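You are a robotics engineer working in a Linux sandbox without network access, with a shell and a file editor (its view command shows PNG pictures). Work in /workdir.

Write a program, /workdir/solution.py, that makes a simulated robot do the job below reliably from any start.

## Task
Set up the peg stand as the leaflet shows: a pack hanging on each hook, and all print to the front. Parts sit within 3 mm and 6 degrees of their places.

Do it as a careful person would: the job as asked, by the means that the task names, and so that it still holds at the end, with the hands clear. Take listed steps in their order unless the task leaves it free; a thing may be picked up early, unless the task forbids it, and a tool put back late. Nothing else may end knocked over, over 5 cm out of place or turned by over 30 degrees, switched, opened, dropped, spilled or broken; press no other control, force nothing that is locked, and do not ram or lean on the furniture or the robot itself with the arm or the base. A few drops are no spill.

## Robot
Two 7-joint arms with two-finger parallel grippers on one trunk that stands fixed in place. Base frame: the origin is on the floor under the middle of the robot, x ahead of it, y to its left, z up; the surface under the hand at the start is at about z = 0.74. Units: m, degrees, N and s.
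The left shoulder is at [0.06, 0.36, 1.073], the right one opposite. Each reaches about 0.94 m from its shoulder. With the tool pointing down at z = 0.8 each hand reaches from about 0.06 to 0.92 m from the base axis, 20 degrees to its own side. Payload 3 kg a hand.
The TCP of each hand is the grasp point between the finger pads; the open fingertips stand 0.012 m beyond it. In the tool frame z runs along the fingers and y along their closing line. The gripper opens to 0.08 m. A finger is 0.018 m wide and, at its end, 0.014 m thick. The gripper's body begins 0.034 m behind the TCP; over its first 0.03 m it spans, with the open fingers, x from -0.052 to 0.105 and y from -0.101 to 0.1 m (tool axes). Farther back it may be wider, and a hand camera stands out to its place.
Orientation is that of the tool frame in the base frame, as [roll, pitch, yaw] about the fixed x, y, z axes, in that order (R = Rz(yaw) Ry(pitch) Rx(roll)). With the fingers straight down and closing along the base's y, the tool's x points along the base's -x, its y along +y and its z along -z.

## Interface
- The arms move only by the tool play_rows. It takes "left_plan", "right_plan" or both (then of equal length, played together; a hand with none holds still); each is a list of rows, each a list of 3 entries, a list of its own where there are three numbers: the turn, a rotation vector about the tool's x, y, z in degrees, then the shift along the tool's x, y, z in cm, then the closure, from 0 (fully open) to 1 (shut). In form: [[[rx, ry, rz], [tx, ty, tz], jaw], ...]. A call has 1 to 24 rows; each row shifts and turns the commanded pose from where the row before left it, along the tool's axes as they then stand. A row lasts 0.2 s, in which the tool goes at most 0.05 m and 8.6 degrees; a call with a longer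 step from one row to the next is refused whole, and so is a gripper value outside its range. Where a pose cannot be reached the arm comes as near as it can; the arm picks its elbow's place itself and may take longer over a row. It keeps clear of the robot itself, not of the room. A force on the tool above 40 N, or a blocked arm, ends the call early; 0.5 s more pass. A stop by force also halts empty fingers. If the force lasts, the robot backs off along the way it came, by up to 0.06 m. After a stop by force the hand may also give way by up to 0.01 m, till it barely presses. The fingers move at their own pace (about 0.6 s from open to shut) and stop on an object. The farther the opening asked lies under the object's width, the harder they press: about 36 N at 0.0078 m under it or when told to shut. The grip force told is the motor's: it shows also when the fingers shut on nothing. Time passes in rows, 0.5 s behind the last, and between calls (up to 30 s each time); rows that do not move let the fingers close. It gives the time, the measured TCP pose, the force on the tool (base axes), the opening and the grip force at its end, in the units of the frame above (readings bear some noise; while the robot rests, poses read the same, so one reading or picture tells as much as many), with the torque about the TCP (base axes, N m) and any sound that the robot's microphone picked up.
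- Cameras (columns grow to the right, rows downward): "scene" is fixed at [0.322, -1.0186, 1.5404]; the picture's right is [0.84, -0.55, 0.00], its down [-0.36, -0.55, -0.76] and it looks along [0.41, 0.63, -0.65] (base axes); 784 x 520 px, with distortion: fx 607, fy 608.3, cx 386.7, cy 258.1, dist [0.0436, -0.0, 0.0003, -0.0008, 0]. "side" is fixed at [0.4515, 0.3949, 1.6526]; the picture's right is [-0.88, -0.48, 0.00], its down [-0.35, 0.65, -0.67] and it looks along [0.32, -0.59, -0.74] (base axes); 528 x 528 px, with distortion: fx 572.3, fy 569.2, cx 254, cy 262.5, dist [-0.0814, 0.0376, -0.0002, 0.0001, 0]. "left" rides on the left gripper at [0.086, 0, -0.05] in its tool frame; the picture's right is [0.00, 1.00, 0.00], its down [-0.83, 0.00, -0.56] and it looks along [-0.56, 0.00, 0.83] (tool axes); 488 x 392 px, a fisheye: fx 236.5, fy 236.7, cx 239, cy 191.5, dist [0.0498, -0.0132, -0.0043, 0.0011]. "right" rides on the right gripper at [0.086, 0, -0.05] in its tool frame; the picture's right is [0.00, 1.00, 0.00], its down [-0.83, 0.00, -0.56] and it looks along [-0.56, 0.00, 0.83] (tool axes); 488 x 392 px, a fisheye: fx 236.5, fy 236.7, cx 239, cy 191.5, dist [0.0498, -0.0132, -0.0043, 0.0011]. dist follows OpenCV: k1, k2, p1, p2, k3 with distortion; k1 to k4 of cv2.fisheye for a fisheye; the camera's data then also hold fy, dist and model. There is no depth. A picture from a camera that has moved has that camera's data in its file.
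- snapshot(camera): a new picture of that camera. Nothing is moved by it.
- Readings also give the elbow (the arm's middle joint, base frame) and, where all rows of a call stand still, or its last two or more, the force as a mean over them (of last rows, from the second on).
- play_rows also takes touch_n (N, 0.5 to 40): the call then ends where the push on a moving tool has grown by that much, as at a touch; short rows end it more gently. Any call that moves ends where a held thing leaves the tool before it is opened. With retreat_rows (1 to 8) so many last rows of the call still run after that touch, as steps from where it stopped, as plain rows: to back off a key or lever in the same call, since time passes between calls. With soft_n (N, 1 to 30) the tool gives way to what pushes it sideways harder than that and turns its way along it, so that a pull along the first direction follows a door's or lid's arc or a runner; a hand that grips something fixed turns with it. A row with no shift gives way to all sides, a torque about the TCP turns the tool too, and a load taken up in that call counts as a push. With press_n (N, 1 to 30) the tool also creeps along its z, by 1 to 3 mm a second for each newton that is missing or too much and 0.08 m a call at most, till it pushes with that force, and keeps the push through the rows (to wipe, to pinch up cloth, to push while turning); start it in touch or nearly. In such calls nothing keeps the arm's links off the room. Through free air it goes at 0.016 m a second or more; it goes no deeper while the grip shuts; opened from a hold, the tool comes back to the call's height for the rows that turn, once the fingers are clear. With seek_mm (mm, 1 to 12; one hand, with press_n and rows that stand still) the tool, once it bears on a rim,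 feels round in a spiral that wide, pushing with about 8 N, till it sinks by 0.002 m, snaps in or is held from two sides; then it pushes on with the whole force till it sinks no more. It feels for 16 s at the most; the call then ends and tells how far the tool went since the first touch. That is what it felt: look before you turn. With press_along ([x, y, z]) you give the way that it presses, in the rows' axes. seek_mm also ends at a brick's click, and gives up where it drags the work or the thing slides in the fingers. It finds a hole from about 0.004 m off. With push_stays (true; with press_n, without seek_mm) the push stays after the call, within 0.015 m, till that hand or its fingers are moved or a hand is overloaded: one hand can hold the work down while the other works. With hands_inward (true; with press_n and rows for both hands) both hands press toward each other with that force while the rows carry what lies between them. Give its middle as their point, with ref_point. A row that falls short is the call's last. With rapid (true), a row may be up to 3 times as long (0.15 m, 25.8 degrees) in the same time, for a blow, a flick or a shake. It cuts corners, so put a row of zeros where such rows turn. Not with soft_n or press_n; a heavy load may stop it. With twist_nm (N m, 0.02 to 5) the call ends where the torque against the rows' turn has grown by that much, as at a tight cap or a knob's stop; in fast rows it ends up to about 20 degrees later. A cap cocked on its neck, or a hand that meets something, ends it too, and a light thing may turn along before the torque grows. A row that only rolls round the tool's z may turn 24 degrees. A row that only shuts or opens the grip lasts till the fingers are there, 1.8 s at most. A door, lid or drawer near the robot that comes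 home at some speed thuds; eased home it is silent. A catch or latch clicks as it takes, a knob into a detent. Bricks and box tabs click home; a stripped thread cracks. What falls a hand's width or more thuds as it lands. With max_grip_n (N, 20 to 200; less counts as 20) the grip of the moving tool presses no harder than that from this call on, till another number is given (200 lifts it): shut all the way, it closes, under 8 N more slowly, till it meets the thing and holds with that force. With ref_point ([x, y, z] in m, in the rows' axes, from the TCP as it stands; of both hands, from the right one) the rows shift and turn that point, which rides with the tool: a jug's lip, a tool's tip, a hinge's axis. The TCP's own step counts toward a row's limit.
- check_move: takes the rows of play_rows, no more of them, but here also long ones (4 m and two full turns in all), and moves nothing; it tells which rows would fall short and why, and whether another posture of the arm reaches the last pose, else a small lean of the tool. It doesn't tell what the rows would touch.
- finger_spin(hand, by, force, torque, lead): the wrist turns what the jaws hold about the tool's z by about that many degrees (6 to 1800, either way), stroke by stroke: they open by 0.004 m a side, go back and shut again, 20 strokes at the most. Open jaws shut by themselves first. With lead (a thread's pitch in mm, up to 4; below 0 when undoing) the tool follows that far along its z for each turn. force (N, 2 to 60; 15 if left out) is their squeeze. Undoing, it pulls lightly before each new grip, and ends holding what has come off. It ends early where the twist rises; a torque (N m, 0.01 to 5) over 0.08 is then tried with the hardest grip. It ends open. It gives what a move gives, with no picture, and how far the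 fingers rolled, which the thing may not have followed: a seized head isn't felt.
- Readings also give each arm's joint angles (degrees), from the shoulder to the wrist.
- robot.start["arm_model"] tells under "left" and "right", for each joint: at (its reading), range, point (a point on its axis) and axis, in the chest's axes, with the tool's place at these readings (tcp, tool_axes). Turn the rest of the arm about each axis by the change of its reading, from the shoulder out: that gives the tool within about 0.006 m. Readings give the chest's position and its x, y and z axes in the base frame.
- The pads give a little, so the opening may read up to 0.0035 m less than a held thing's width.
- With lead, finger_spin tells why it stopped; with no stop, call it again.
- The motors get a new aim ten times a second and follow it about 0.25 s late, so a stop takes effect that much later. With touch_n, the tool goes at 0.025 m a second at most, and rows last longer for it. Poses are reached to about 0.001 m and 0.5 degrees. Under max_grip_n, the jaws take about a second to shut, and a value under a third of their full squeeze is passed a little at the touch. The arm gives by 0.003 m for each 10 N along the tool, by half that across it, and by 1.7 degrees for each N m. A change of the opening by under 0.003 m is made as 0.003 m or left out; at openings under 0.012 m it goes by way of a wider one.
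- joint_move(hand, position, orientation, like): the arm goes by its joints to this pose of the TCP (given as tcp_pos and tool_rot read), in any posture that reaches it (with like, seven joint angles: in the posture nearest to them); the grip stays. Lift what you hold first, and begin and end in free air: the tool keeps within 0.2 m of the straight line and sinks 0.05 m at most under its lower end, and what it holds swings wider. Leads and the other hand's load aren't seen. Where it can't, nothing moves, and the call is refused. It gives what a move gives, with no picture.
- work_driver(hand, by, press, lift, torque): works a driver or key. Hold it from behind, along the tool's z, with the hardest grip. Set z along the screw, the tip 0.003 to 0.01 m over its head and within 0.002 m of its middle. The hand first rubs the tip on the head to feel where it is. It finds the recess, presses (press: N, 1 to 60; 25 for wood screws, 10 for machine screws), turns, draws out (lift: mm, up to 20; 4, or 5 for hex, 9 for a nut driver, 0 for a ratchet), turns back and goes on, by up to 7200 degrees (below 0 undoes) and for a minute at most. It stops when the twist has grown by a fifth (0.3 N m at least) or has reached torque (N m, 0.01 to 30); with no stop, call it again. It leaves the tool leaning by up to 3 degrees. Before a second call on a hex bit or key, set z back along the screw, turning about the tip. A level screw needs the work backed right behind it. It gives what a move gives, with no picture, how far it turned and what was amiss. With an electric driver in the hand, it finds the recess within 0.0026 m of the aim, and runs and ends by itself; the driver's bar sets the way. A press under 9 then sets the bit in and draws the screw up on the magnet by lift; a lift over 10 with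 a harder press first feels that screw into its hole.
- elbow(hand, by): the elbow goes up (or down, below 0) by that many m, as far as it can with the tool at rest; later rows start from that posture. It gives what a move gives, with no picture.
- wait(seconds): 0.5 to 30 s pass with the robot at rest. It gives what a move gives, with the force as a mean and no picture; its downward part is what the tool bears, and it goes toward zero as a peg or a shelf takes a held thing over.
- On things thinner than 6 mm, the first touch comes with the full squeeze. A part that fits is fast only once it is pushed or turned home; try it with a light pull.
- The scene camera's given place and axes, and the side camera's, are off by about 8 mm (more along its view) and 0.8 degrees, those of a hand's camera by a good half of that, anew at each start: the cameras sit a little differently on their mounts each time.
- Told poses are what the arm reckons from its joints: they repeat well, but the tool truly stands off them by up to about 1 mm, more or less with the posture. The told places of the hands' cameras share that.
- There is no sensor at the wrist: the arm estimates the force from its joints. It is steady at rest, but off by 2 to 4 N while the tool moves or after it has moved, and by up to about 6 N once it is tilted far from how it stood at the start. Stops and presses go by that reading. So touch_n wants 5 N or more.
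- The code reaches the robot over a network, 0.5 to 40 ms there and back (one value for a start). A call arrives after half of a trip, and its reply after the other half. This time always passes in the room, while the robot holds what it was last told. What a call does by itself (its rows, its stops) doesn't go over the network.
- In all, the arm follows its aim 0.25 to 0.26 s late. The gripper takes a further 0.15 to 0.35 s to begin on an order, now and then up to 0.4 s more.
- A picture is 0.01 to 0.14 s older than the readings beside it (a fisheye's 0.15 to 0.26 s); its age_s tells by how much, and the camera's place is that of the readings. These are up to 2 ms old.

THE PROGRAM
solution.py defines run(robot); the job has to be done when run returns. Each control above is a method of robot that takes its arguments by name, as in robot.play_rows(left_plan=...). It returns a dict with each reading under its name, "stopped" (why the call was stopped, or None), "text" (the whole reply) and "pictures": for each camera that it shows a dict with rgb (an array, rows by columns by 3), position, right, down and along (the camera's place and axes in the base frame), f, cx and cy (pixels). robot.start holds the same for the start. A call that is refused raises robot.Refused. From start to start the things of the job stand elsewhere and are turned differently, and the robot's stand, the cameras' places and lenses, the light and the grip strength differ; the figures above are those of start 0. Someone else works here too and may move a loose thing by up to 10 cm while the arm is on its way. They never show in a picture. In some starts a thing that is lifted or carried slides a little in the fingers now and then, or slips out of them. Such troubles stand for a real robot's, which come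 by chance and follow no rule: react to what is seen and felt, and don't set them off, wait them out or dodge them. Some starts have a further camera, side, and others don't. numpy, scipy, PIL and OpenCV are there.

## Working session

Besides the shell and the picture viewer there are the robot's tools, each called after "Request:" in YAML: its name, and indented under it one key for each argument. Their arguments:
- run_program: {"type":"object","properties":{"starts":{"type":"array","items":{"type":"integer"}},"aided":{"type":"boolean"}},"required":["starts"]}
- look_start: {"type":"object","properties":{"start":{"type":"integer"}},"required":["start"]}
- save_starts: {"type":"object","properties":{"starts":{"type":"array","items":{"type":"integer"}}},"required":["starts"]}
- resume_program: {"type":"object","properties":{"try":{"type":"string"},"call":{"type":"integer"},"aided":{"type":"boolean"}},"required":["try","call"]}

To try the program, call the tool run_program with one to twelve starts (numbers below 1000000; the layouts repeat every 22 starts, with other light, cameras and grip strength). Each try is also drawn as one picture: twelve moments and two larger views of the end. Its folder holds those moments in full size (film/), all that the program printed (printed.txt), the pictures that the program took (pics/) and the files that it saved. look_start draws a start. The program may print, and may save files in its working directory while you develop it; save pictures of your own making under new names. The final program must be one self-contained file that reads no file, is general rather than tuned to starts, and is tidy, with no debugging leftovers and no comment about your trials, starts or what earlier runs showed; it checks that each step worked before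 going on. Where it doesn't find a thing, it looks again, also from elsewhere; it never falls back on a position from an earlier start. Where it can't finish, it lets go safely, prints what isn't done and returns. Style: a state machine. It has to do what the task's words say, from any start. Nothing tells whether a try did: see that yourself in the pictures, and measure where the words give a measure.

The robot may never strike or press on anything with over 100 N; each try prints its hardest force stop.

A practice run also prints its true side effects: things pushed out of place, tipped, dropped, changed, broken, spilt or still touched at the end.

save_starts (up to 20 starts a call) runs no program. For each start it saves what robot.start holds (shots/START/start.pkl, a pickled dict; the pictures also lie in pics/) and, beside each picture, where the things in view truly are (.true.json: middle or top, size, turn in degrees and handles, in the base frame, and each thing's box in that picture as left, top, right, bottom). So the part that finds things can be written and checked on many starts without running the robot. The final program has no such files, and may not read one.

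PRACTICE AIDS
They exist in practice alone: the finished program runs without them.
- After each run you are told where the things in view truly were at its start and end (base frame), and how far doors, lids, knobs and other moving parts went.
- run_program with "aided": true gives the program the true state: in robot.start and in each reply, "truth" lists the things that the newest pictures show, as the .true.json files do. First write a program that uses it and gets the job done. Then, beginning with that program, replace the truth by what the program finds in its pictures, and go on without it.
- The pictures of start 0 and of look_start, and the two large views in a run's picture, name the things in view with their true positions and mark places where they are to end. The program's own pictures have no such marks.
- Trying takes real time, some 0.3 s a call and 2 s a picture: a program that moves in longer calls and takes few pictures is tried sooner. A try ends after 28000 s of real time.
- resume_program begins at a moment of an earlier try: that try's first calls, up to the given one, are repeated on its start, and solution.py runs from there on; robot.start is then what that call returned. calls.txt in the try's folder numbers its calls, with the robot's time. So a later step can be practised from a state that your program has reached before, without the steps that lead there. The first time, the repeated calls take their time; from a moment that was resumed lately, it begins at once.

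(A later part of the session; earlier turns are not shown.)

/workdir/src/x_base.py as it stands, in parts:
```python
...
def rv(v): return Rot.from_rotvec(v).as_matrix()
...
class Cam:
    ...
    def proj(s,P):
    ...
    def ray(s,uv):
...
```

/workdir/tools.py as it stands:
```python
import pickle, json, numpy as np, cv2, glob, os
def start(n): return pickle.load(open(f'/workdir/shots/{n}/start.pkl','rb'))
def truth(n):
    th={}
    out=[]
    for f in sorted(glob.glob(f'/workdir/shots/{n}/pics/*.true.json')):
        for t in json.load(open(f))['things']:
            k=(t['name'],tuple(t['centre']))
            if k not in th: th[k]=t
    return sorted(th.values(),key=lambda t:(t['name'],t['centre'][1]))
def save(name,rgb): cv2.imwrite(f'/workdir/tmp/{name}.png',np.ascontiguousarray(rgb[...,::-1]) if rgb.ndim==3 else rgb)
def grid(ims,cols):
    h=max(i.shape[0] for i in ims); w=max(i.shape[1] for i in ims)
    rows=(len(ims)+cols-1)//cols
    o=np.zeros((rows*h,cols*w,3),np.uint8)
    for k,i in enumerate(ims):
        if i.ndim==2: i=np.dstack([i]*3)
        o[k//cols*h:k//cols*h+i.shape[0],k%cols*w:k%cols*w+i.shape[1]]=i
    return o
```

Request:
run_program:
  starts: [10]
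  aided: true

```text
start 10: the program ran to its end; ended at 77 s after 63 calls; force stops 0; side effects: none; picture: runs/004_start10/film.png
truly, at the start (base frame, m): display hook middle [0.68, 0.115, 0.785], turned -90.0 degrees; pack of hair pins middle [0.632, -0.496, 0.793], turned -39.0 degrees; display hook middle [0.68, 0.05, 0.785], turned -90.0 degrees; pack of hair ties middle [0.564, -0.216, 0.793], turned 95.0 degrees; display hook middle [0.68, -0.015, 0.785], turned -90.0 degrees; pack of hair clips middle [0.579, -0.423, 0.793], turned -3.0 degrees; header board middle [0.845, 0.08, 0.781], turned -90.0 degrees; peg stand frame middle [0.76, -0.25, 0.848], turned -90.0 degrees
truly, at the end (base frame, m): display hook middle [0.68, 0.115, 0.785], turned -90.0 degrees; pack of hair pins middle [0.632, -0.496, 0.793], turned -39.0 degrees; display hook middle [0.68, 0.05, 0.785], turned -90.0 degrees; pack of hair ties middle [0.564, -0.216, 0.793], turned 95.0 degrees; display hook middle [0.68, -0.015, 0.785], turned -90.0 degrees; pack of hair clips middle [0.579, -0.423, 0.793], turned -3.0 degrees; header board middle [0.845, 0.08, 0.781], turned -90.0 degrees; peg stand frame middle [0.76, -0.25, 0.848], turned -90.0 degrees
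1 -0.1] q [-10.6, -0.6, 1.1, 117.7, 0.3, 62.8, -9.7] F [-0.9 -0.1  1.7] w 0.08  []
right t 42.5 to [ 0.6122 -0.5205  0.8965] err [-0.8  0.4  0.4] [ 0.1 -0.2 -0.1] q [-22.7, 17.2, 3.9, 125.7, 32.7, 34.4, -96.8] F [-1.1 -1.6 -0.5] w 0.08  []
right t 45.4 to [ 0.6341 -0.496   0.9043] err [-1.5 -0.4  0.7] [-0.1  0.3  0.2] q [-1.1, 20.1, -12.6, 118.4, 6.4, 42.5, -17.5] F [-1.  -1.1  0.8] w 0.08  []
right t 47.3 to [ 0.6128 -0.4804  0.8989] err [-1.2 -0.2  1.2] [-0.1  0.2  0.2] q [13.4, 15.1, -24.6, 133.6, -2.4, 19.6, 31.6] F [-1.2 -1.1  0.6] w 0.08  []
right t 49.7 to [ 0.6351 -0.4785  0.9008] err [-1.5 -0.2  0.9] [0.1 0.4 0.1] q [24.0, 23.6, -34.7, 119.3, 5.4, 41.4, 87.6] F [-2.2 -1.1 -0.6] w 0.08  []
right t 52.8 to [ 0.55 -0.45  1.08] err [-0.8 -0.3  1.3] [ 0.1  0.1 -0. ] q [21.5, -10.4, -30.6, 127.2, -6.1, 62.1, -5.8] F [-2.2 -0.6  0.6] w 0.08  []
left t 53.9 to [0.6  0.15 1.  ] err [0.  0.6 0. ] [-0.1 -0.1 -0.1] q [14.2, 9.7, 7.3, 117.2, -1.6, 53.2, 22.4] F [-0.2 -0.6  2.7] w 0.08  []
left t 55.6 to [0.6462 0.05   0.9472] err [-0.5 -0.3  0.3] [-0. -0.  0.] q [20.3, 27.3, 8.7, 99.5, -5.0, 53.6, 31.0] F [-3.8  1.2  1.6] w 0.08  []
left t 57.1 to [0.7105 0.05   0.8519] err [-0.6  0.1 -0.5] [-0. -0.  0.] q [20.1, 45.4, 6.9, 83.9, -6.3, 51.0, 28.9] F [-2.1  1.6  2.2] w 0.08  []
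left t 59.0 to [0.6958 0.1192 0.8525] err [-0.6 -0.4  0.2] [-0.1  0.1  0. ] q [0.9, 36.3, 19.8, 108.0, -10.8, 24.5, -19.9] F [-1.1 -0.1  0.6] w 0.08  []
left t 61.0 to [0.69   0.1414 0.8461] err [ 0.   0.2 -0.7] [ 0.1  0.3 -0. ] q [-29.2, 50.0, 47.8, 105.8, -9.2, 32.9, -77.1] F [-3.5  1.4  2. ] w 0.08  []
left t 62.7 to [0.6948 0.1234 0.8508] err [-0.7  0.2  0.1] [ 0.2 -0.  -0.1] q [-18.3, 50.3, 43.5, 93.0, -22.4, 52.8, -91.0] F [-2.1  1.5  1.1] w 0.08  []
left t 66.6 to [0.7349 0.115  0.8466] err [-0.8  0.2  0.5] [ 0.1 -0.1 -0.1] q [13.2, 74.2, 14.6, 30.3, -5.6, 99.7, 20.5] F [-2.7  1.6  2.8] w 0.08  []
left t 69.1 to [0.7  0.15 0.95] err [-0.3 -1.2 -0.1] [-0.   0.1  0.1] q [1.7, 30.2, 19.4, 96.1, -11.7, 55.8, 25.2] F [-0.7  1.4 -0.1] w 0.08  []
left t 71.2 to [0.7647 0.08   0.9355] err [-0.5 -0.8  0.3] [-0.1  0.1  0. ] q [10.4, 41.9, 15.9, 80.7, -18.6, 50.6, 32.4] F [-1.7  1.3  1.9] w 0.08  []
left t 74.2 to [0.842  0.2269 0.8624] err [-0.3  0.3 -0.2] [-0.1  0.1 -0.1] q [-13.0, 63.8, 35.0, 60.1, -19.5, 58.5, -66.8] F [-3.3  0.5  2.4] w 0.08  []
left t 77.0 to [0.6 0.2 1. ] err [-1.1  0.7 -0.7] [ 0.1 -0.1  0. ] q [-12.9, 7.9, 30.1, 121.0, -4.9, 52.1, 20.0] F [-0.5 -0.4  2. ] w 0.08  []
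```

```bash
cd /workdir; ls runs/004_start10 runs/004_start10/* | head -70 | tr '\n' ' '; head -62 runs/004_start10/printed.txt | cut -c1-200; head -5 runs/004_start10/calls.txt | cut -c1-300
```

```text
runs/004_start10/calls.txt runs/004_start10/film.png runs/004_start10/frame0.pkl runs/004_start10/frame1.pkl runs/004_start10/frame2.pkl runs/004_start10/frame3.pkl runs/004_start10/frame4.pkl runs/004_start10/frame5.pkl runs/004_start10/frame6.pkl runs/004_start10/frame7.pkl runs/004_start10/frame8.pkl runs/004_start10/frame9.pkl runs/004_start10/head0.pkl runs/004_start10/head1.pkl runs/004_start10/hook0.pkl runs/004_start10/hook1.pkl runs/004_start10/hook2.pkl runs/004_start10/hook3.pkl runs/004_start10/hook4.pkl runs/004_start10/hook5.pkl runs/004_start10/leaf0.pkl runs/004_start10/leaf1.pkl runs/004_start10/leaf2.pkl runs/004_start10/leaf3.pkl runs/004_start10/leaf_all.pkl runs/004_start10/leaf_b.pkl runs/004_start10/pack0.pkl runs/004_start10/pack1.pkl runs/004_start10/pack2.pkl runs/004_start10/pack3.pkl runs/004_start10/printed.txt runs/004_start10/solution.py  runs/004_start10: calls.txt film film.png frame0.pkl frame1.pkl frame2.pkl frame3.pkl frame4.pkl frame5.pkl frame6.pkl frame7.pkl frame8.pkl frame9.pkl head0.pkl head1.pkl hook0.pkl hook1.pkl hook2.pkl hook3.pkl hook4.pkl hook5.pkl leaf0.pkl leaf1.pkl leaf2.pkl leaf3.pkl leaf_all.pkl leaf_b.pkl pack0.pkl pack1.pkl pack2.pkl pack3.pkl pics printed.txt solution.py  runs/004_start10/film: right t 2.5 to [ 0.6  -0.45  1.08] err [ 0.6  0.4 -0.2] [0. 0. 0.] q [-2.6, -0.3, -6.8, 117.6, -0.1, 62.8, -9.3] F [-0.9 -0.7  2.7] w 0.08  []
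t: 2.5
left_tcp_pos: [0.6414, 0.2101, 1.0328]
left_tool_rot: [180.0, 0.0, 180.0]
left_contact_force: [-1.1, 0.7, -0.8]
left_torque: [-0.05, -0.03, -0.01]
left_gripper_width: 0.08
left_finger_force: 0.1
left_joint angles: [10.2, 11.0, 4.5, 110.2, -1.0, 58.9, 15.1]
left_elbow: [0.197, 0.3289, 1.3679]
right_tcp_pos: [0.6006, -0.4496, 1.0798]
right_tool_rot: [180.0, 0.0, 180.0]
right_contact_force: [-0.9, -0.7, 2.7]
right_torque: [-0.13, -0.19, 0.07]
right_gripper_width: 0.08
right_finger_force: 0.0
right_joint angles: [-2.6, -0.3, -6.8, 117.6, -0.1, 62.8, -9.3]
right_elbow: [0.1399, -0.373, 1.3888]
right joints allow a turn about the tool's z of: [120.0, -190.0]
chest position: [-0.0001, -0.0001, 1.073]
chest axes: [[1.0, 0.0, 0.0], [0.0, 1.0, 0.0], [0.0, 0.0, 1.0]]
dict_keys(['stopped', 'text', 't', 'left_tcp_pos', 'left_tool_rot', 'left_contact_force', 'left_torque', 'left_gripper_width', 'left_finger_force', 'left_joint angles', 'left_elbow', 'right_tcp_pos', 
right t 4.8 to [ 0.8173 -0.6679  1.0112] err [-0.6  0.5 -0.3] [-0.2  0.2  0.1] q [-22.0, 43.0, -3.3, 70.4, 22.7, 47.1, -46.7] F [-0.8 -0.5  1.3] w 0.08  []
taken
right t 7.2 to [ 0.9446 -0.7862  0.8645] err [-82.7  77.   94.3] [ 0.2  0.1 -0.2] q [-25.8, 71.6, -1.1, 27.4, 18.1, 60.7, -42.2] F [-1.5 -0.4  1.3] w 0.08  []
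t: 7.2
left_tcp_pos: [0.6414, 0.2103, 1.0328]
left_tool_rot: [180.0, 0.0, 180.0]
left_contact_force: [-0.8, 1.0, 3.3]
left_torque: [-0.09, 0.0, -0.05]
left_gripper_width: 0.08
left_finger_force: 0.0
left_joint angles: [10.2, 10.9, 4.5, 110.2, -1.0, 58.9, 15.1]
left_elbow: [0.197, 0.3289, 1.3679]
right_tcp_pos: [0.8619, -0.7092, 0.9588]
right_tool_rot: [-179.7, 25.9, -169.8]
right_contact_force: [-1.5, -0.4, 1.3]
right_torque: [0.07, -0.43, 0.16]
right_gripper_width: 0.08
right_finger_force: 0.0
right_joint angles: [-25.8, 71.6, -1.1, 27.4, 18.1, 60.7, -42.2]
right_elbow: [0.353, -0.5039, 1.0951]
right hand out of reach, approached as far as the arm can: row 3 (row 3: the arm is stretched; short by 0.033 m and 0.0 degrees)
right joints allow a turn about the tool's z of: [160.0, -170.0]
chest position: [-0.0001, -0.0001, 1.073]
chest axes: [[1.0, 0.0, 0.0], [0.0, 1.0, 0.0], [0.0, 0.0, 1.0]]
right t 8.1 to [ 0.9253 -0.6488  0.8722] err [-60.8 -55.3  78.5] [ 0.2  0.2 -0.2] q [-25.4, 73.6, -1.3, 25.0, 18.0, 61.0, -41.6] F [-1.  -1.   1.3] w 0.08  []
t: 8.1
left_tcp_pos: [0.6413, 0.2102, 1.0328]
left_tool_rot: [180.0, 0.0, 180.0]
left_contact_force: [-0.4, 1.8, 2.6]
left_torque: [-0.15, -0.02, -0.02]
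left_gripper_width: 0.08
left_finger_force: 0.1
left_joint angles: [10.2, 11.0, 4.5, 110.2, -1.0, 58.9, 15.1]
left_elbow: [0.197, 0.3289, 1.3679]
right_tcp_pos: [0.8645, -0.7041, 0.9507]
right_tool_rot: [-179.7, 25.8, -169.8]
right_contact_force: [-1.0, -1.0, 1.3]
right_torque: [0.14, -0.16, 0.3]
right_gripper_width: 0.08
right_finger_force: 0.1
1 2.5 s play_rows
2 4.8 s play_rows
3 4.8 s snapshot
4 7.2 s play_rows
5 7.2 s snapshot
```

```bash
cd /workdir; grep '^right t' runs/004_start10/printed.txt | cut -c1-110 | sed -n 5,19p; cat >> tools.py <<'E'
import sys; sys.path.insert(0,'/workdir/src')
from x_base import Cam, rv, Rz, Ry, Rx, tool
def shot(run,name): return pickle.load(open(glob.glob(f'/workdir/runs/{run:03d}_*/')[0]+name+'.pkl','rb'))
def virt(c,target,span,size=600,up=(0,0,1)):
    """pinhole view from camera c towards target covering span metres at the target"""
    d=np.array(target)-c.p; D=np.linalg.norm(d); z=d/D
    x=np.cross(z,up); x/=np.linalg.norm(x); y=np.cross(z,x)
    f=size*D/span
    v=Cam(dict(position=c.p,right=x,down=y,along=z,f=f,cx=size/2-.5,cy=size/2-.5))
    uu,vv=np.meshgrid(np.arange(size),np.arange(size))
    m=c.proj(c.p+v.ray(np.dstack([uu,vv]))).astype(np.float32)
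    v.rgb=cv2.remap(c.rgb,m[...,0],m[...,1],cv2.INTER_CUBIC)
    return v
def gam(im,g=0.7): return (255*(im/255.)**g).astype(np.uint8)
E
python3 -c "
from tools import *
save('a',grid([cv2.resize(shot(4,n)['pic']['rgb'][::-1,::-1],None,fx=1.5,fy=1.5,interpolation=cv2.INTER_CUBIC) for n in ['leaf0','leaf1','leaf2','leaf3']],2))
save('b',grid([gam(shot(4,f'frame{n}')['pic']['rgb'][::-1,::-1]) for n in range(10)],4))
"
```

```text
right t 8.9 to [ 0.9894 -0.6376  0.9827] err [-123.5  -65.   -31.7] [ 0.2  0.1 -0.2] q [-25.3, 73.3, -1.2, 25.
right t 9.8 to [ 1.0131 -0.7742  0.9827] err [-147.2   71.3  -31.7] [ 0.3  0.1 -0.2] q [-26.3, 71.6, 2.6, 28.6
right t 10.9 to [ 0.8868 -0.6557  1.0325] err [-13.7 -25.2 -44.9] [ 0.3  0.1 -0.2] q [-25.0, 70.4, 3.5, 25.7, 
right t 14.0 to [ 0.7  -0.5   1.08] err [ 0.9 -1.1 -0.3] [-0.5 -0.2  0.3] q [-7.7, 18.8, -5.6, 92.1, 2.5, 69.1
right t 16.0 to [ 0.8302 -0.385   1.006 ] err [-14.2 -14.    8.5] [-0.4 -1.3  0.2] q [-2.3, 63.7, -2.5, 24.7, 
right t 18.4 to [ 0.813  -0.3711  1.0096] err [-0.6  0.5 -0. ] [ 0.1  0.1 -0.4] q [-5.7, 42.3, 7.8, 65.2, -5.7
right t 21.5 to [ 0.8015 -0.33    1.0026] err [-1.2  0.4 -0. ] [ 0.1 -0.1  0. ] q [3.1, 39.3, -1.1, 71.1, 0.7,
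right t 22.8 to [ 0.8011 -0.25    0.9864] err [-1.2  1.2 -0.2] [0.1 0.2 0.1] q [9.3, 35.1, -0.7, 83.1, -1.5, 5
right t 24.4 to [ 0.6798 -0.25    1.0093] err [-1.6  0.5 -0.1] [ 0.1 -0.3 -0.1] q [16.3, 8.7, -7.1, 128.4, -16
right t 25.9 to [ 0.6982 -0.25    1.0487] err [-0.8  0.9 -0.6] [ 0.2  0.1 -0.3] q [11.6, 18.3, -1.9, 97.4, 0.5
right t 27.5 to [ 0.8302 -0.115   1.006 ] err [-36.6 -34.4  10. ] [ 0.2 -2.8 -0.2] q [15.4, 59.8, 0.4, 31.9, 1
right t 29.8 to [ 0.813  -0.1289  1.0096] err [-0.2 -0.3  0.6] [0.1 0.2 0.2] q [19.9, 56.9, -7.2, 39.4, 6.2, 8
right t 31.4 to [ 0.805  -0.2409  1.0109] err [-0.5 -1.3 -0.3] [0.2 0.4 0.3] q [17.1, 43.4, -13.1, 63.9, 9.7, 
right t 36.7 to [ 0.805  -0.2591  1.0109] err [-1.1 -0.8  0.2] [-0.1 -0.1 -0. ] q [-1.8, 42.5, 14.8, 65.6, -10
right t 40.4 to [ 0.6  -0.45  1.08] err [-0.6  0.3  1. ] [-0.2 -0.1 -0.1] q [-10.6, -0.6, 1.1, 117.7, 0.3, 62.
```

View /workdir/tmp/a.png

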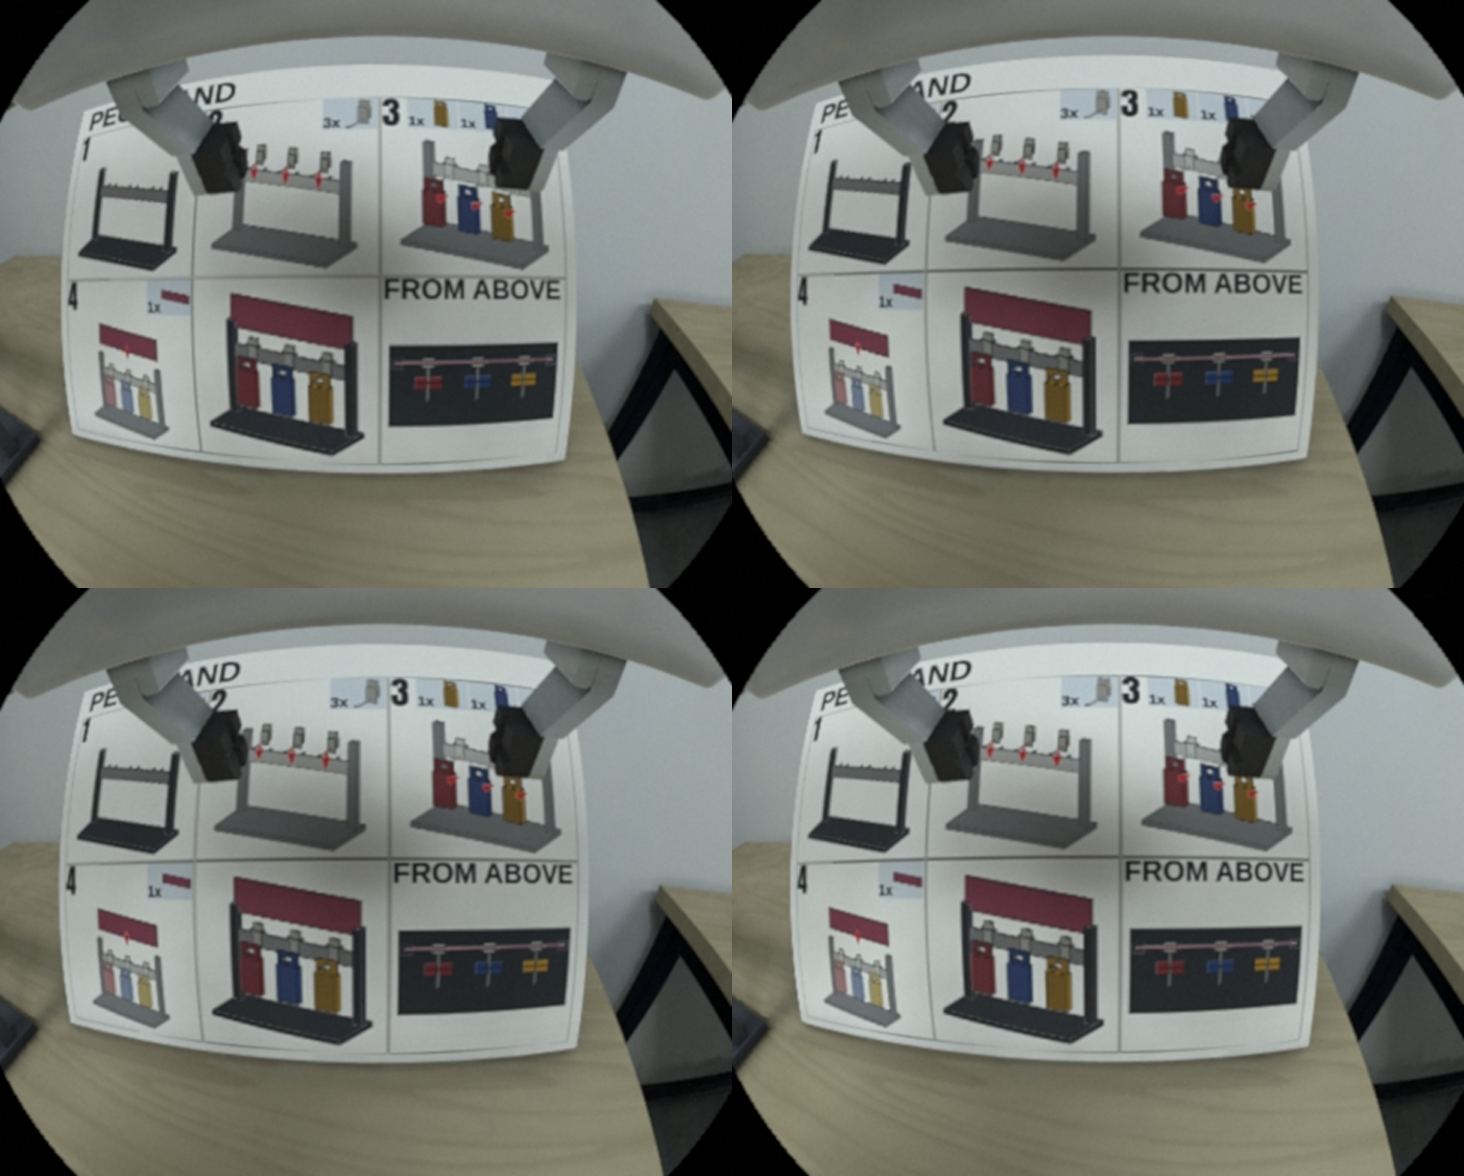

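View /workdir/tmp/b.png

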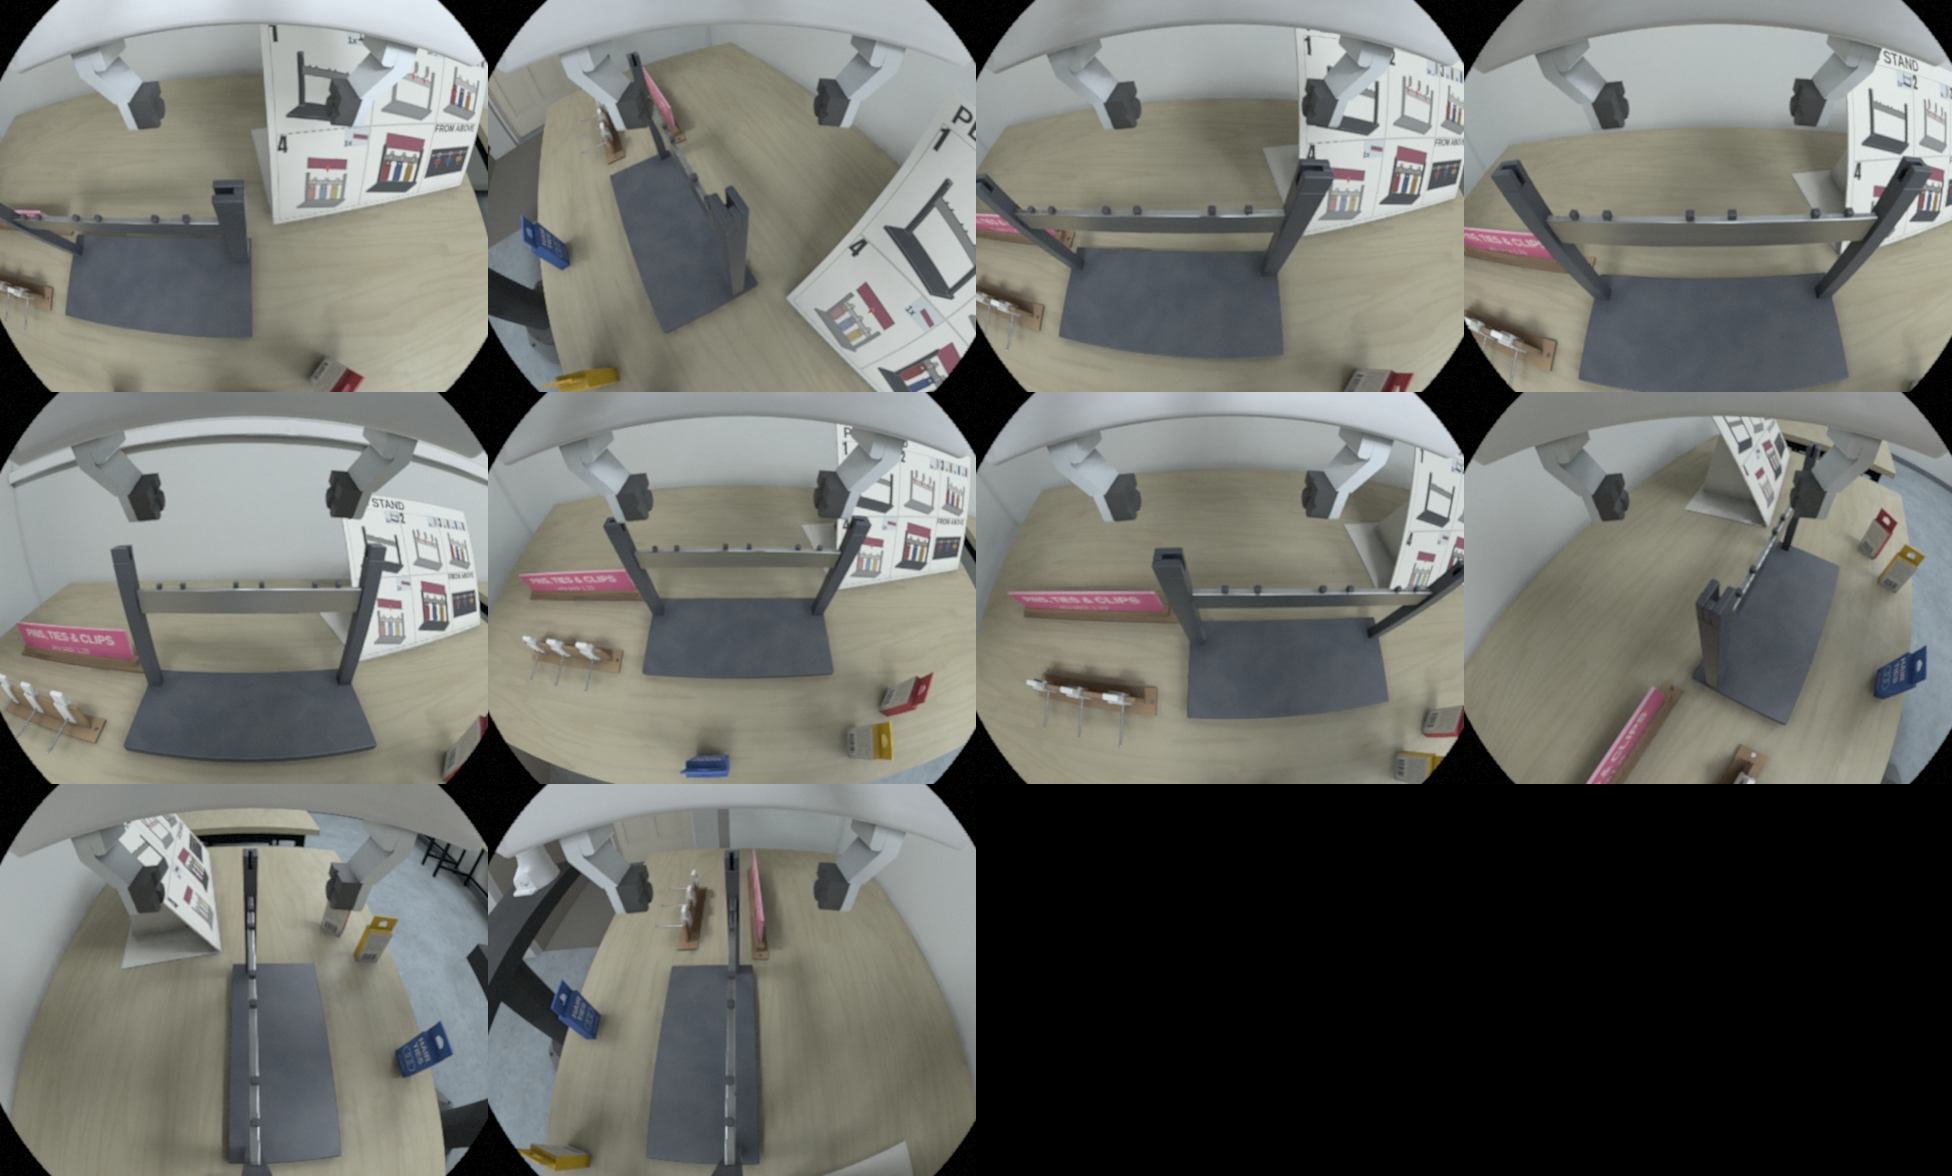

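```bash
cd /workdir; python3 -c "
from tools import *
ims=[]
for n,t in (('hook1',(0.69,0.05,0.785)),('hook2',(0.69,0.115,0.785)),('hook3',(0.685,0.115,0.785)),('hook4',(0.685,0.115,0.785)),('hook5',(0.69,0.115,0.785)),('head1',(0.845,0.21,0.78))):
    ims.append(gam(virt(Cam(shot(4,n)['pic']),t,0.10,560).rgb,0.85))
save('a',grid(ims,3))
ims=[]
for n in range(4): ims.append(gam(virt(Cam(shot(4,f'pack{n}')['pic']),(0.632,-0.496,0.81),0.11,450).rgb,0.7))
for n,t in (('frame0',(0.81,-0.385,0.95)),('frame1',(0.81,-0.385,0.95)),('frame8',(0.81,-0.385,0.95)),('frame3',(0.81,-0.25,0.915))):
    ims.append(gam(virt(Cam(shot(4,n)['pic']),t,0.06,450).rgb,0.6))
save('b',grid(ims,4))
"
```

```text
(no output)
```

View /workdir/tmp/a.png

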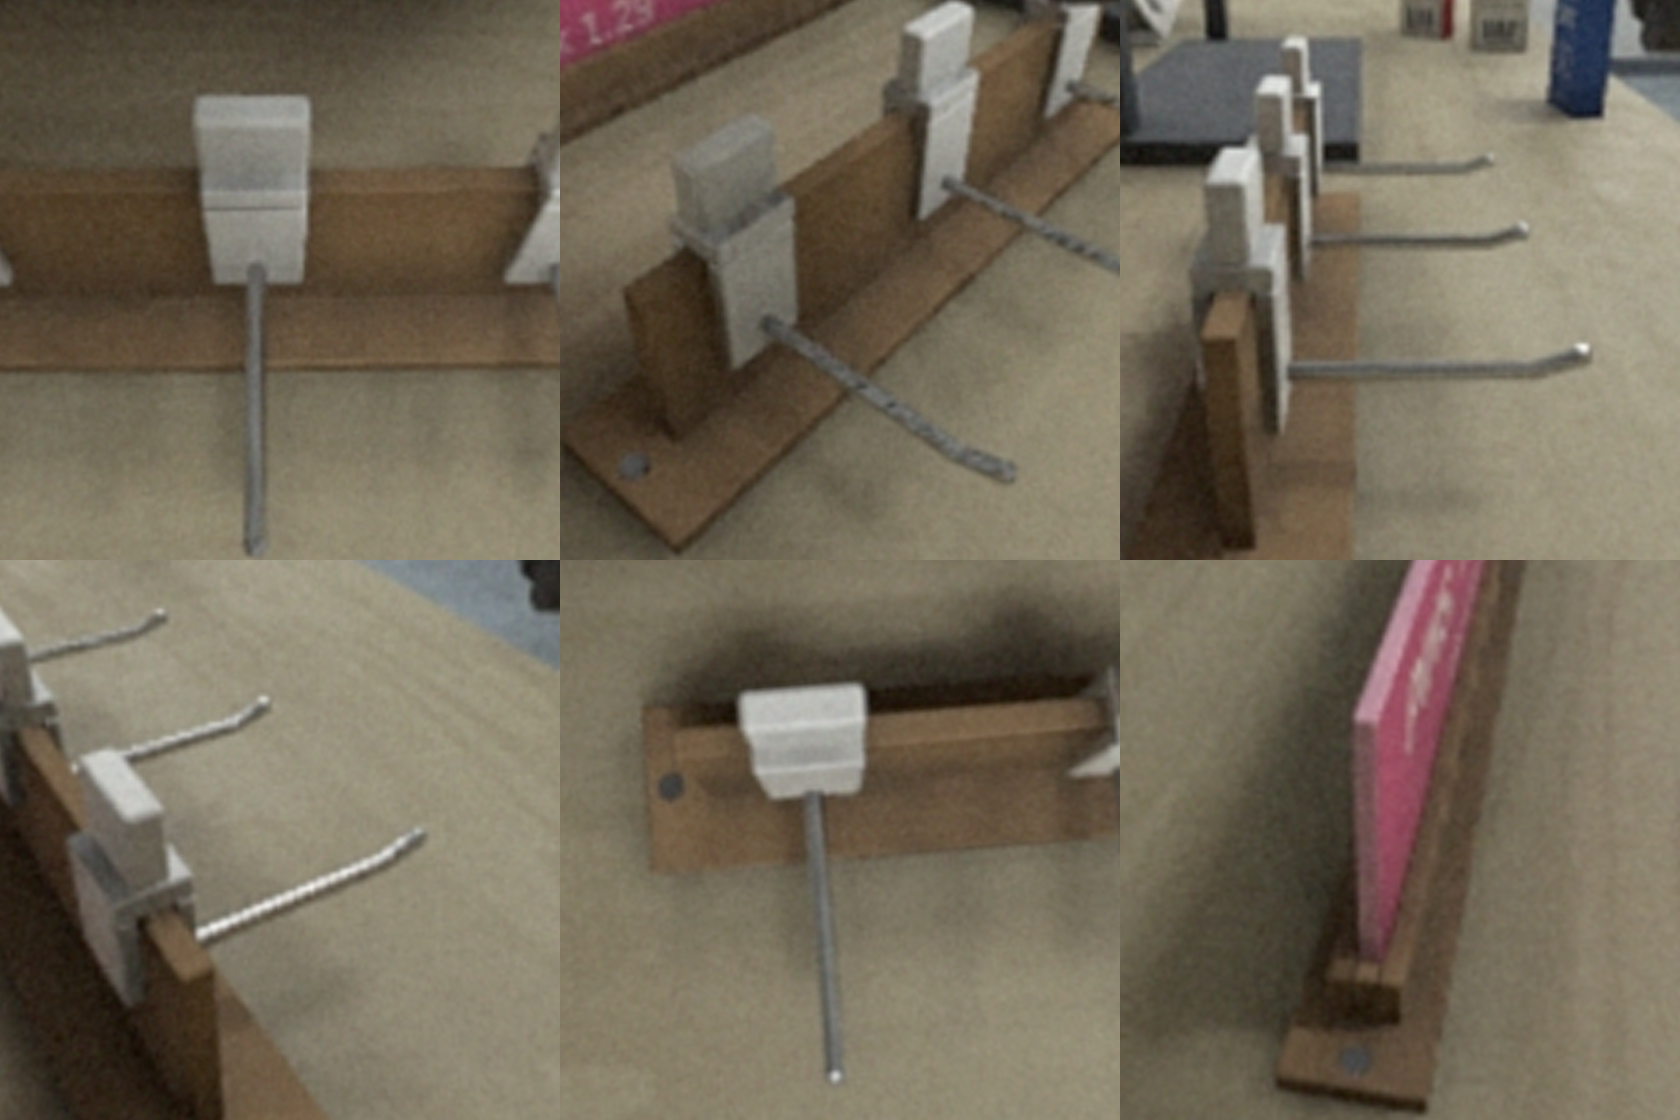

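View /workdir/tmp/b.png

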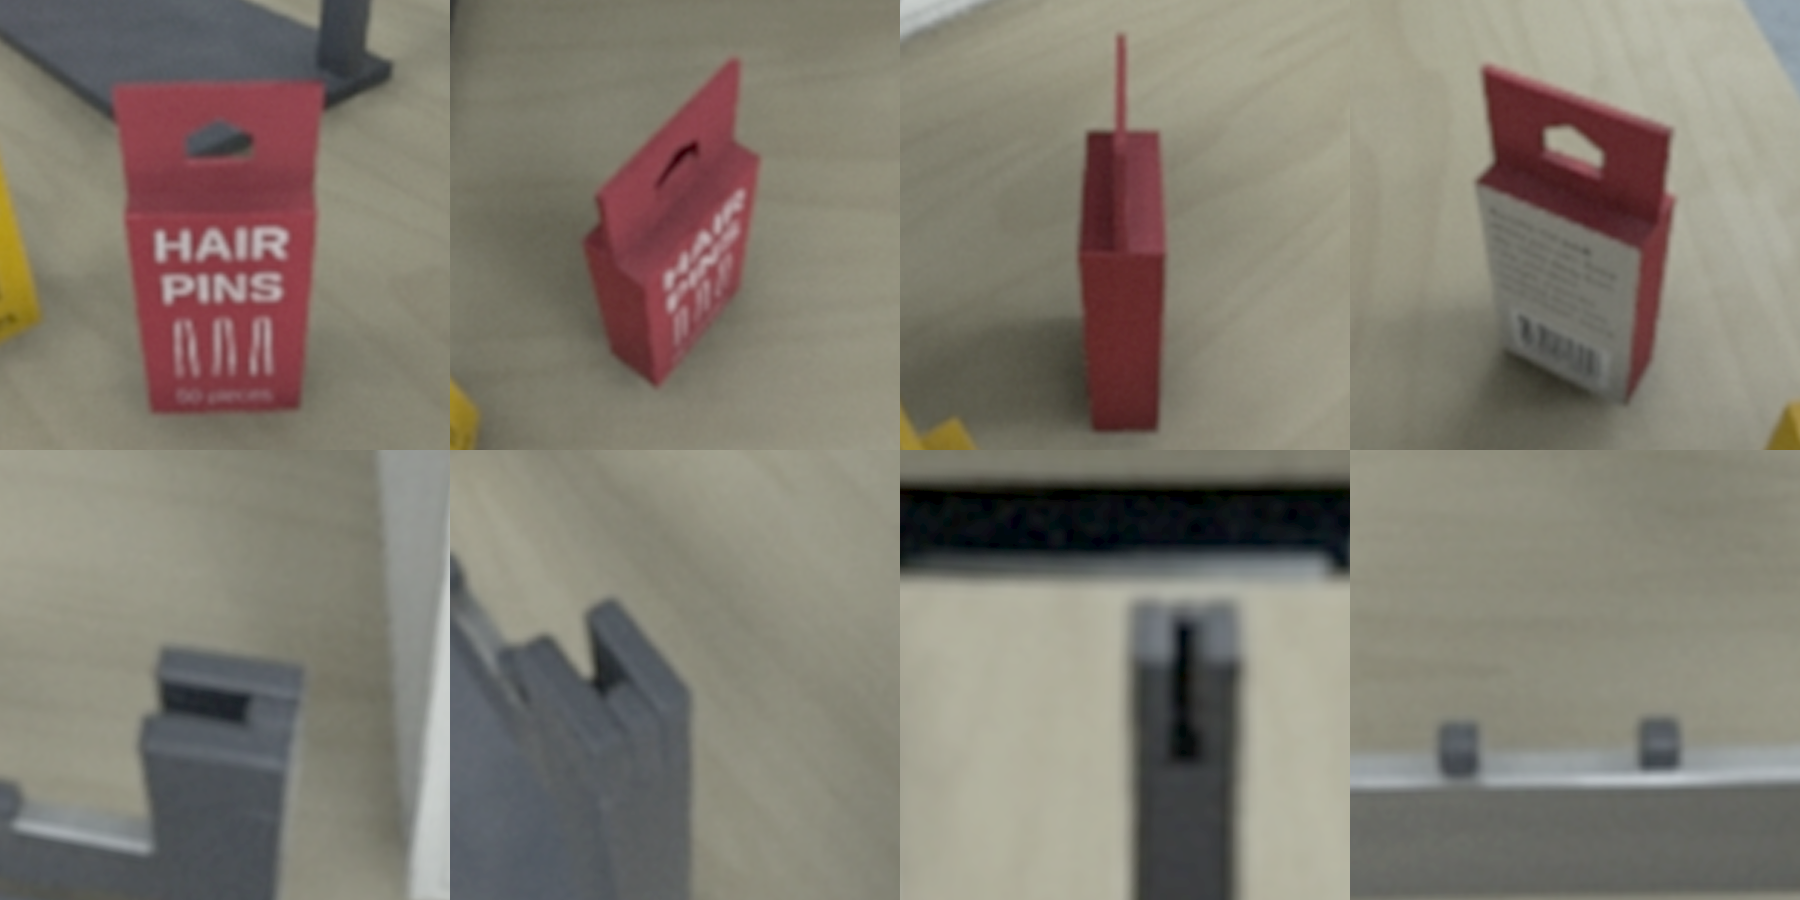

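```bash
cd /workdir; cat > geo.py <<'E'
"""development: fit shape dimensions + hand camera mount to pictures"""
from tools import *
from scipy.ndimage import map_coordinates
from scipy.spatial.transform import Rotation as Rot
import copy
def box_edges(b):
    lo,hi=np.array(b,float).reshape(3,2).T
    out=[]
    for a in range(3):
        i,j=[k for k in range(3) if k!=a]
        for u in (lo[i],hi[i]):
            for v in (lo[j],hi[j]):
                p=np.zeros((2,3)); p[:,i]=u; p[:,j]=v; p[:,a]=lo[a],hi[a]; out.append(p)
    return out
def hidden(P,eye,boxes,eps=5e-5):
    B=np.array(boxes,float).reshape(-1,3,2); d=eye-P; d=np.where(abs(d)<1e-12,1e-12,d)
    t0=(B[None,:,:,0]+eps-P[:,None])/d[:,None]; t1=(B[None,:,:,1]-eps-P[:,None])/d[:,None]
    a=np.minimum(t0,t1).max(-1); b=np.maximum(t0,t1).min(-1)
    return ((b>np.maximum(a,0))&(a<1)).any(1)
def corrected(c,dl):
    c=copy.copy(c); c.p=c.p+c.R@dl[:3]; c.R=c.R@rv(dl[3:]); return c
def grip_boxes(w):
    h=w/2
    return [(-.012,.012,h-.001,h+.017,-.012,.014),(-.012,.012,-h-.017,-h+.001,-.012,.014),(-.013,.013,h,h+.03,-.04,-.008),(-.013,.013,-h-.03,-h,-.04,-.008),(-.035,.035,-.105,.105,-.1,-.032)]
def measure(img,uv,nrm,rad):
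    s=np.arange(-rad-1.5,rad+1.51,.5); tg=nrm[:,::-1]*[1,-1]
    X=uv[:,None,None]+s[None,:,None,None]*nrm[:,None,None]+np.array([-1.5,-.5,.5,1.5])[None,None,:,None]*tg[:,None,None]
    X=X.astype(np.float32).reshape(len(uv),-1,2)
    pr=cv2.remap(img,X[...,0],X[...,1],cv2.INTER_CUBIC).reshape(len(uv),len(s),4,3).mean(2)
    g=np.linalg.norm(pr[:,2:]-pr[:,:-2],axis=-1); s=s[1:-1]
    pk=(g[:,1:-1]>=g[:,:-2])&(g[:,1:-1]>g[:,2:])
    sc=g[:,1:-1]*pk*np.exp(-.5*(s[1:-1]/(rad*.7))**2)
    k=sc.argmax(1)+1; i=np.arange(len(uv)); a,b,c=g[i,k-1],g[i,k],g[i,k+1]
    off=s[k]+.5*np.clip(.5*(a-c)/np.minimum(a-2*b+c,-1e-6),-.5,.5)
    return off,b*(sc.max(1)>0)
def fit(model,par,free,shots,rads=(6,6,4,4,3,2,2,1.5,1.5,1.5),dl=None,cal=True,pv=0.0004,verbose=True):
    """model(par)-> boxes(world), segs (N,2,3), radius(N)"""
    par=dict(par); dl=np.zeros(6) if dl is None else dl.copy(); nv=len(shots); ev=np.zeros((nv,6))
    cams=[Cam(s['pic']) for s in shots]; imgs=[cv2.GaussianBlur(c.rgb.astype(np.float32),(0,0),.6) for c in cams]
    p0=np.array([par[k] for k in free]); nf=len(free)
    for rad in rads:
        boxes,segs,rr=model(par)
        D=[]
        for k in free:
            q=dict(par); q[k]+=1e-5; D.append((model(q)[1]-segs)/1e-5)
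        Js=[];rs=[];ws=[];info=[]
        for vi,(s,c0,img) in enumerate(zip(shots,cams,imgs)):
            c=corrected(c0,dl+ev[vi]); L=np.linalg.norm(c.proj(segs[:,0])-c.proj(segs[:,1]),axis=1)
            n=np.clip((L/4).astype(int),0,40); si=np.repeat(np.arange(len(segs)),n)
            t=np.concatenate([(np.arange(m)+1)/(m+1) for m in n])[:,None]
            P=segs[si,0]*(1-t)+segs[si,1]*t; T=segs[si,1]-segs[si,0]; T/=np.linalg.norm(T,axis=1,keepdims=True)
            sd=np.cross(T,P-c.p); sd/=np.linalg.norm(sd,axis=1,keepdims=True); P=P+sd*rr[si,None]
            uv=c.proj(P); ok=~hidden(P,c.p,boxes)&(uv[:,0]>8)&(uv[:,0]<480)&(uv[:,1]>8)&(uv[:,1]<384)&(np.hypot(uv[:,0]-c.cx,uv[:,1]-c.cy)<250)
            if not s.get('nogrip'): ok&=~hidden((P-s['p'])@s['R'],(c.p-s['p'])@s['R'],grip_boxes(s['w']))
            P,T,uv,si,t=P[ok],T[ok],uv[ok],si[ok],t[ok]
            tg=c.proj(P+T*1e-5)-uv; tg/=np.linalg.norm(tg,axis=1,keepdims=True); nr=tg[:,::-1]*[1,-1]
            off,g=measure(img,uv,nr,rad)
            G=np.stack([((c.proj(P+e*1e-6)-uv)*nr).sum(1)/1e-6 for e in np.eye(3)],1)
            J=np.zeros((len(P),nf+6+6*nv))
            for j,d in enumerate(D): J[:,j]=(G*(d[si,0]*(1-t)+d[si,1]*t)).sum(1)
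            Jc=np.hstack([-G@c.R,-np.cross(P-c.p,G)@c.R]); J[:,nf:nf+6]=Jc; J[:,nf+6+6*vi:nf+12+6*vi]=Jc
            Js.append(J);rs.append(off);ws.append(np.clip((g-3)/12,0,1)); info.append((c,uv,nr,off,ws[-1],si))
        J=np.vstack(Js);r=np.concatenate(rs);w0=np.concatenate(ws)
        sig=np.r_[[.005]*nf,[.005 if cal else 1e-6]*3,[.01 if cal else 1e-6]*3,np.tile([pv]*3+[pv*2.5]*3,nv)]
        x0=np.r_[np.array([par[k] for k in free])-p0,dl*cal,ev.ravel()]; dx=np.zeros(len(sig))
        for _ in range(6):
            w=w0/(1+((r-J@dx)/(rad*.25))**2)/.4**2
            H=(J.T*w)@J+np.diag(sig**-2.); dx=np.linalg.solve(H,(J.T*w)@r-x0/sig**2)
        for j,k in enumerate(free): par[k]+=dx[j]
        dl+=dx[nf:nf+6]; ev+=dx[nf+6:].reshape(nv,6)
    sd=np.sqrt(np.diag(np.linalg.inv(H)))
    if verbose:
        print(' '.join(f'{k}={par[k]*1e3:.2f}({sd[j]*1e3:.2f})' for j,k in enumerate(free)))
        print('mount mm',(dl[:3]*1e3).round(2),'deg',np.degrees(dl[3:]).round(2),'median |r|',np.median(abs(r[w0>.5])).round(3))
        print('per view mm',np.linalg.norm(ev[:,:3]*1e3,axis=1).round(1),'deg',np.degrees(np.linalg.norm(ev[:,3:],axis=1)).round(2))
    return par,dl,info
def overlay(inf,target,span,size=500,g=.65):
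    c,uv,nr,off,w,si=inf; v=virt(c,target,span,size); im=gam(v.rgb,g).copy()
    for a in v.proj(c.p+c.ray(uv)): 
        if abs(a).max()<5000: cv2.circle(im,(int(a[0]*16),int(a[1]*16)),20,(0,255,0),-1,cv2.LINE_AA,4)
    return im
def assemble(boxes,rods=(),extra=(),occ=()):
    segs=[e for b in boxes for e in box_edges(b)]+[np.array(e,float) for e in extra]; rr=[0]*len(segs)
    for a,b,r in rods: segs+=[np.array([a,b])]*2; rr+=[r,-r]
    return list(boxes)+list(occ),np.array(segs),np.array(rr,float)
E
cat > g1.py <<'E'
from geo import *
for n in ['frame0','frame3','frame8','hook1','hook3']:
    s=shot(4,n); c=Cam(s['pic']); print(((c.p-s['p'])@s['R']*1e3).round(1),(s['R'].T@c.R)[:,2].round(4),(s['R'].T@c.R)[:,0].round(4))
def model(q):
    X=q['bx']; Y=-.25; Z=.74
    B=[(.69+q['dx'],.83+q['dx'],Y-.15,Y+.15,Z,Z+q['base'])]
    for s in (-1,1):
        y=sorted([Y+s*q['pin'],Y+s*q['pout']]); B.append((X-q['ph'],X+q['ph'],*y,Z+q['base'],Z+q['top']))
    B.append((X-q['bh'],X+q['bh'],Y-q['pin'],Y+q['pin'],Z+q['b0'],Z+q['b1']))
    for k in (-1,0,1):
        for s in (-1,1):
            y=Y+k*q['pitch']+s*q['st']; B.append((X-q['sh'],X+q['sh'],y-q['sw'],y+q['sw'],Z+q['b1'],Z+q['s1']))
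    E=[]
    for s in (-1,1):
        for t in (-1,1):
            x=X+t*q['slot']; E.append([(x,Y+s*q['pin'],Z+q['top']),(x,Y+s*q['send'],Z+q['top'])]); E.append([(x,Y+s*q['pin'],Z+q['top']),(x,Y+s*q['pin'],Z+q['s0'])])
        E.append([(X-q['slot'],Y+s*q['pin'],Z+q['s0']),(X+q['slot'],Y+s*q['pin'],Z+q['s0'])]); E.append([(X-q['slot'],Y+s*q['send'],Z+q['top']),(X+q['slot'],Y+s*q['send'],Z+q['top'])])
    return assemble(B,extra=E)
par=dict(dx=0,bx=.81,base=.008,pin=.128,pout=.148,ph=.009,top=.216,bh=.002,b0=.15,b1=.175,pitch=.08,st=.014,sh=.0025,sw=.0025,s1=.18,slot=.0026,send=.141,s0=.196)
S=[shot(4,f'frame{n}') for n in range(10)]
par,dl,info=fit(model,par,['bx','pin','pout','ph','b0','b1','pitch'],S,rads=(10,10,8,6,6,4,4))
par,dl,info=fit(model,par,[k for k in par if k not in('dx',)],S,dl=dl,rads=(4,4,3,3,2,2,1.5,1.5,1.5))
save('a',grid([overlay(info[0],(0.81,-0.385,0.945),.06,450),overlay(info[1],(0.81,-0.385,0.945),.06,450),overlay(info[8],(0.81,-0.385,0.945),.06,450),overlay(info[3],(0.81,-0.25,0.91),.06,450),overlay(info[4],(0.81,-0.3,0.85),.3,450),overlay(info[8],(0.81,-0.25,0.915),.06,450)],3))
E
python3 g1.py
```

```text
[ 86.9   0.4 -51.1] [-5.631e-01  6.000e-04  8.264e-01] [ 5.e-04  1.e+00 -4.e-04]
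[ 86.5  -0.1 -51.7] [-0.5646  0.002   0.8253] [ 0.0015  1.     -0.0014]
[ 86.8  -0.3 -51.2] [-0.5624  0.0019  0.8269] [ 0.0015  1.     -0.0013]
[ 86.1   0.9 -50.7] [-0.5635  0.0011  0.8261] [ 1.1e-03  1.0e+00 -6.0e-04]
[ 86.7  -0.1 -50.8] [-0.5626  0.0013  0.8267] [-0.      1.     -0.0015]
bx=799.61(0.05) pin=127.09(0.05) pout=146.23(0.05) ph=7.40(0.02) b0=159.80(0.06) b1=159.59(0.06) pitch=84.65(0.05)
mount mm [-1.85 -3.52 -2.94] deg [0.33 0.29 0.54] median |r| 0.367
per view mm [1.3 1.2 1.1 1.1 2.  0.4 1.3 1.8 1.2 2.1] deg [0.25 0.34 0.06 0.17 0.09 0.13 0.14 0.18 0.27 0.07]
bx=799.87(0.05) base=8.80(0.23) pin=127.55(0.06) pout=146.53(0.07) ph=7.58(0.02) top=212.05(0.23) bh=3.17(0.01) b0=160.44(0.23) b1=160.44(0.23) pitch=84.99(0.06) st=13.57(0.04) sh=2.38(0.04) sw=2.61(0.04) s1=173.13(0.25) slot=2.31(0.04) send=140.43(0.13) s0=196.53(0.30)
mount mm [-2.21 -4.56 -3.27] deg [0.17 0.34 0.52] median |r| 0.17
per view mm [1.1 0.8 0.5 0.8 1.7 0.7 0.7 0.5 0.3 0.6] deg [0.04 0.14 0.06 0.16 0.08 0.05 0.07 0.06 0.09 0.14]
```

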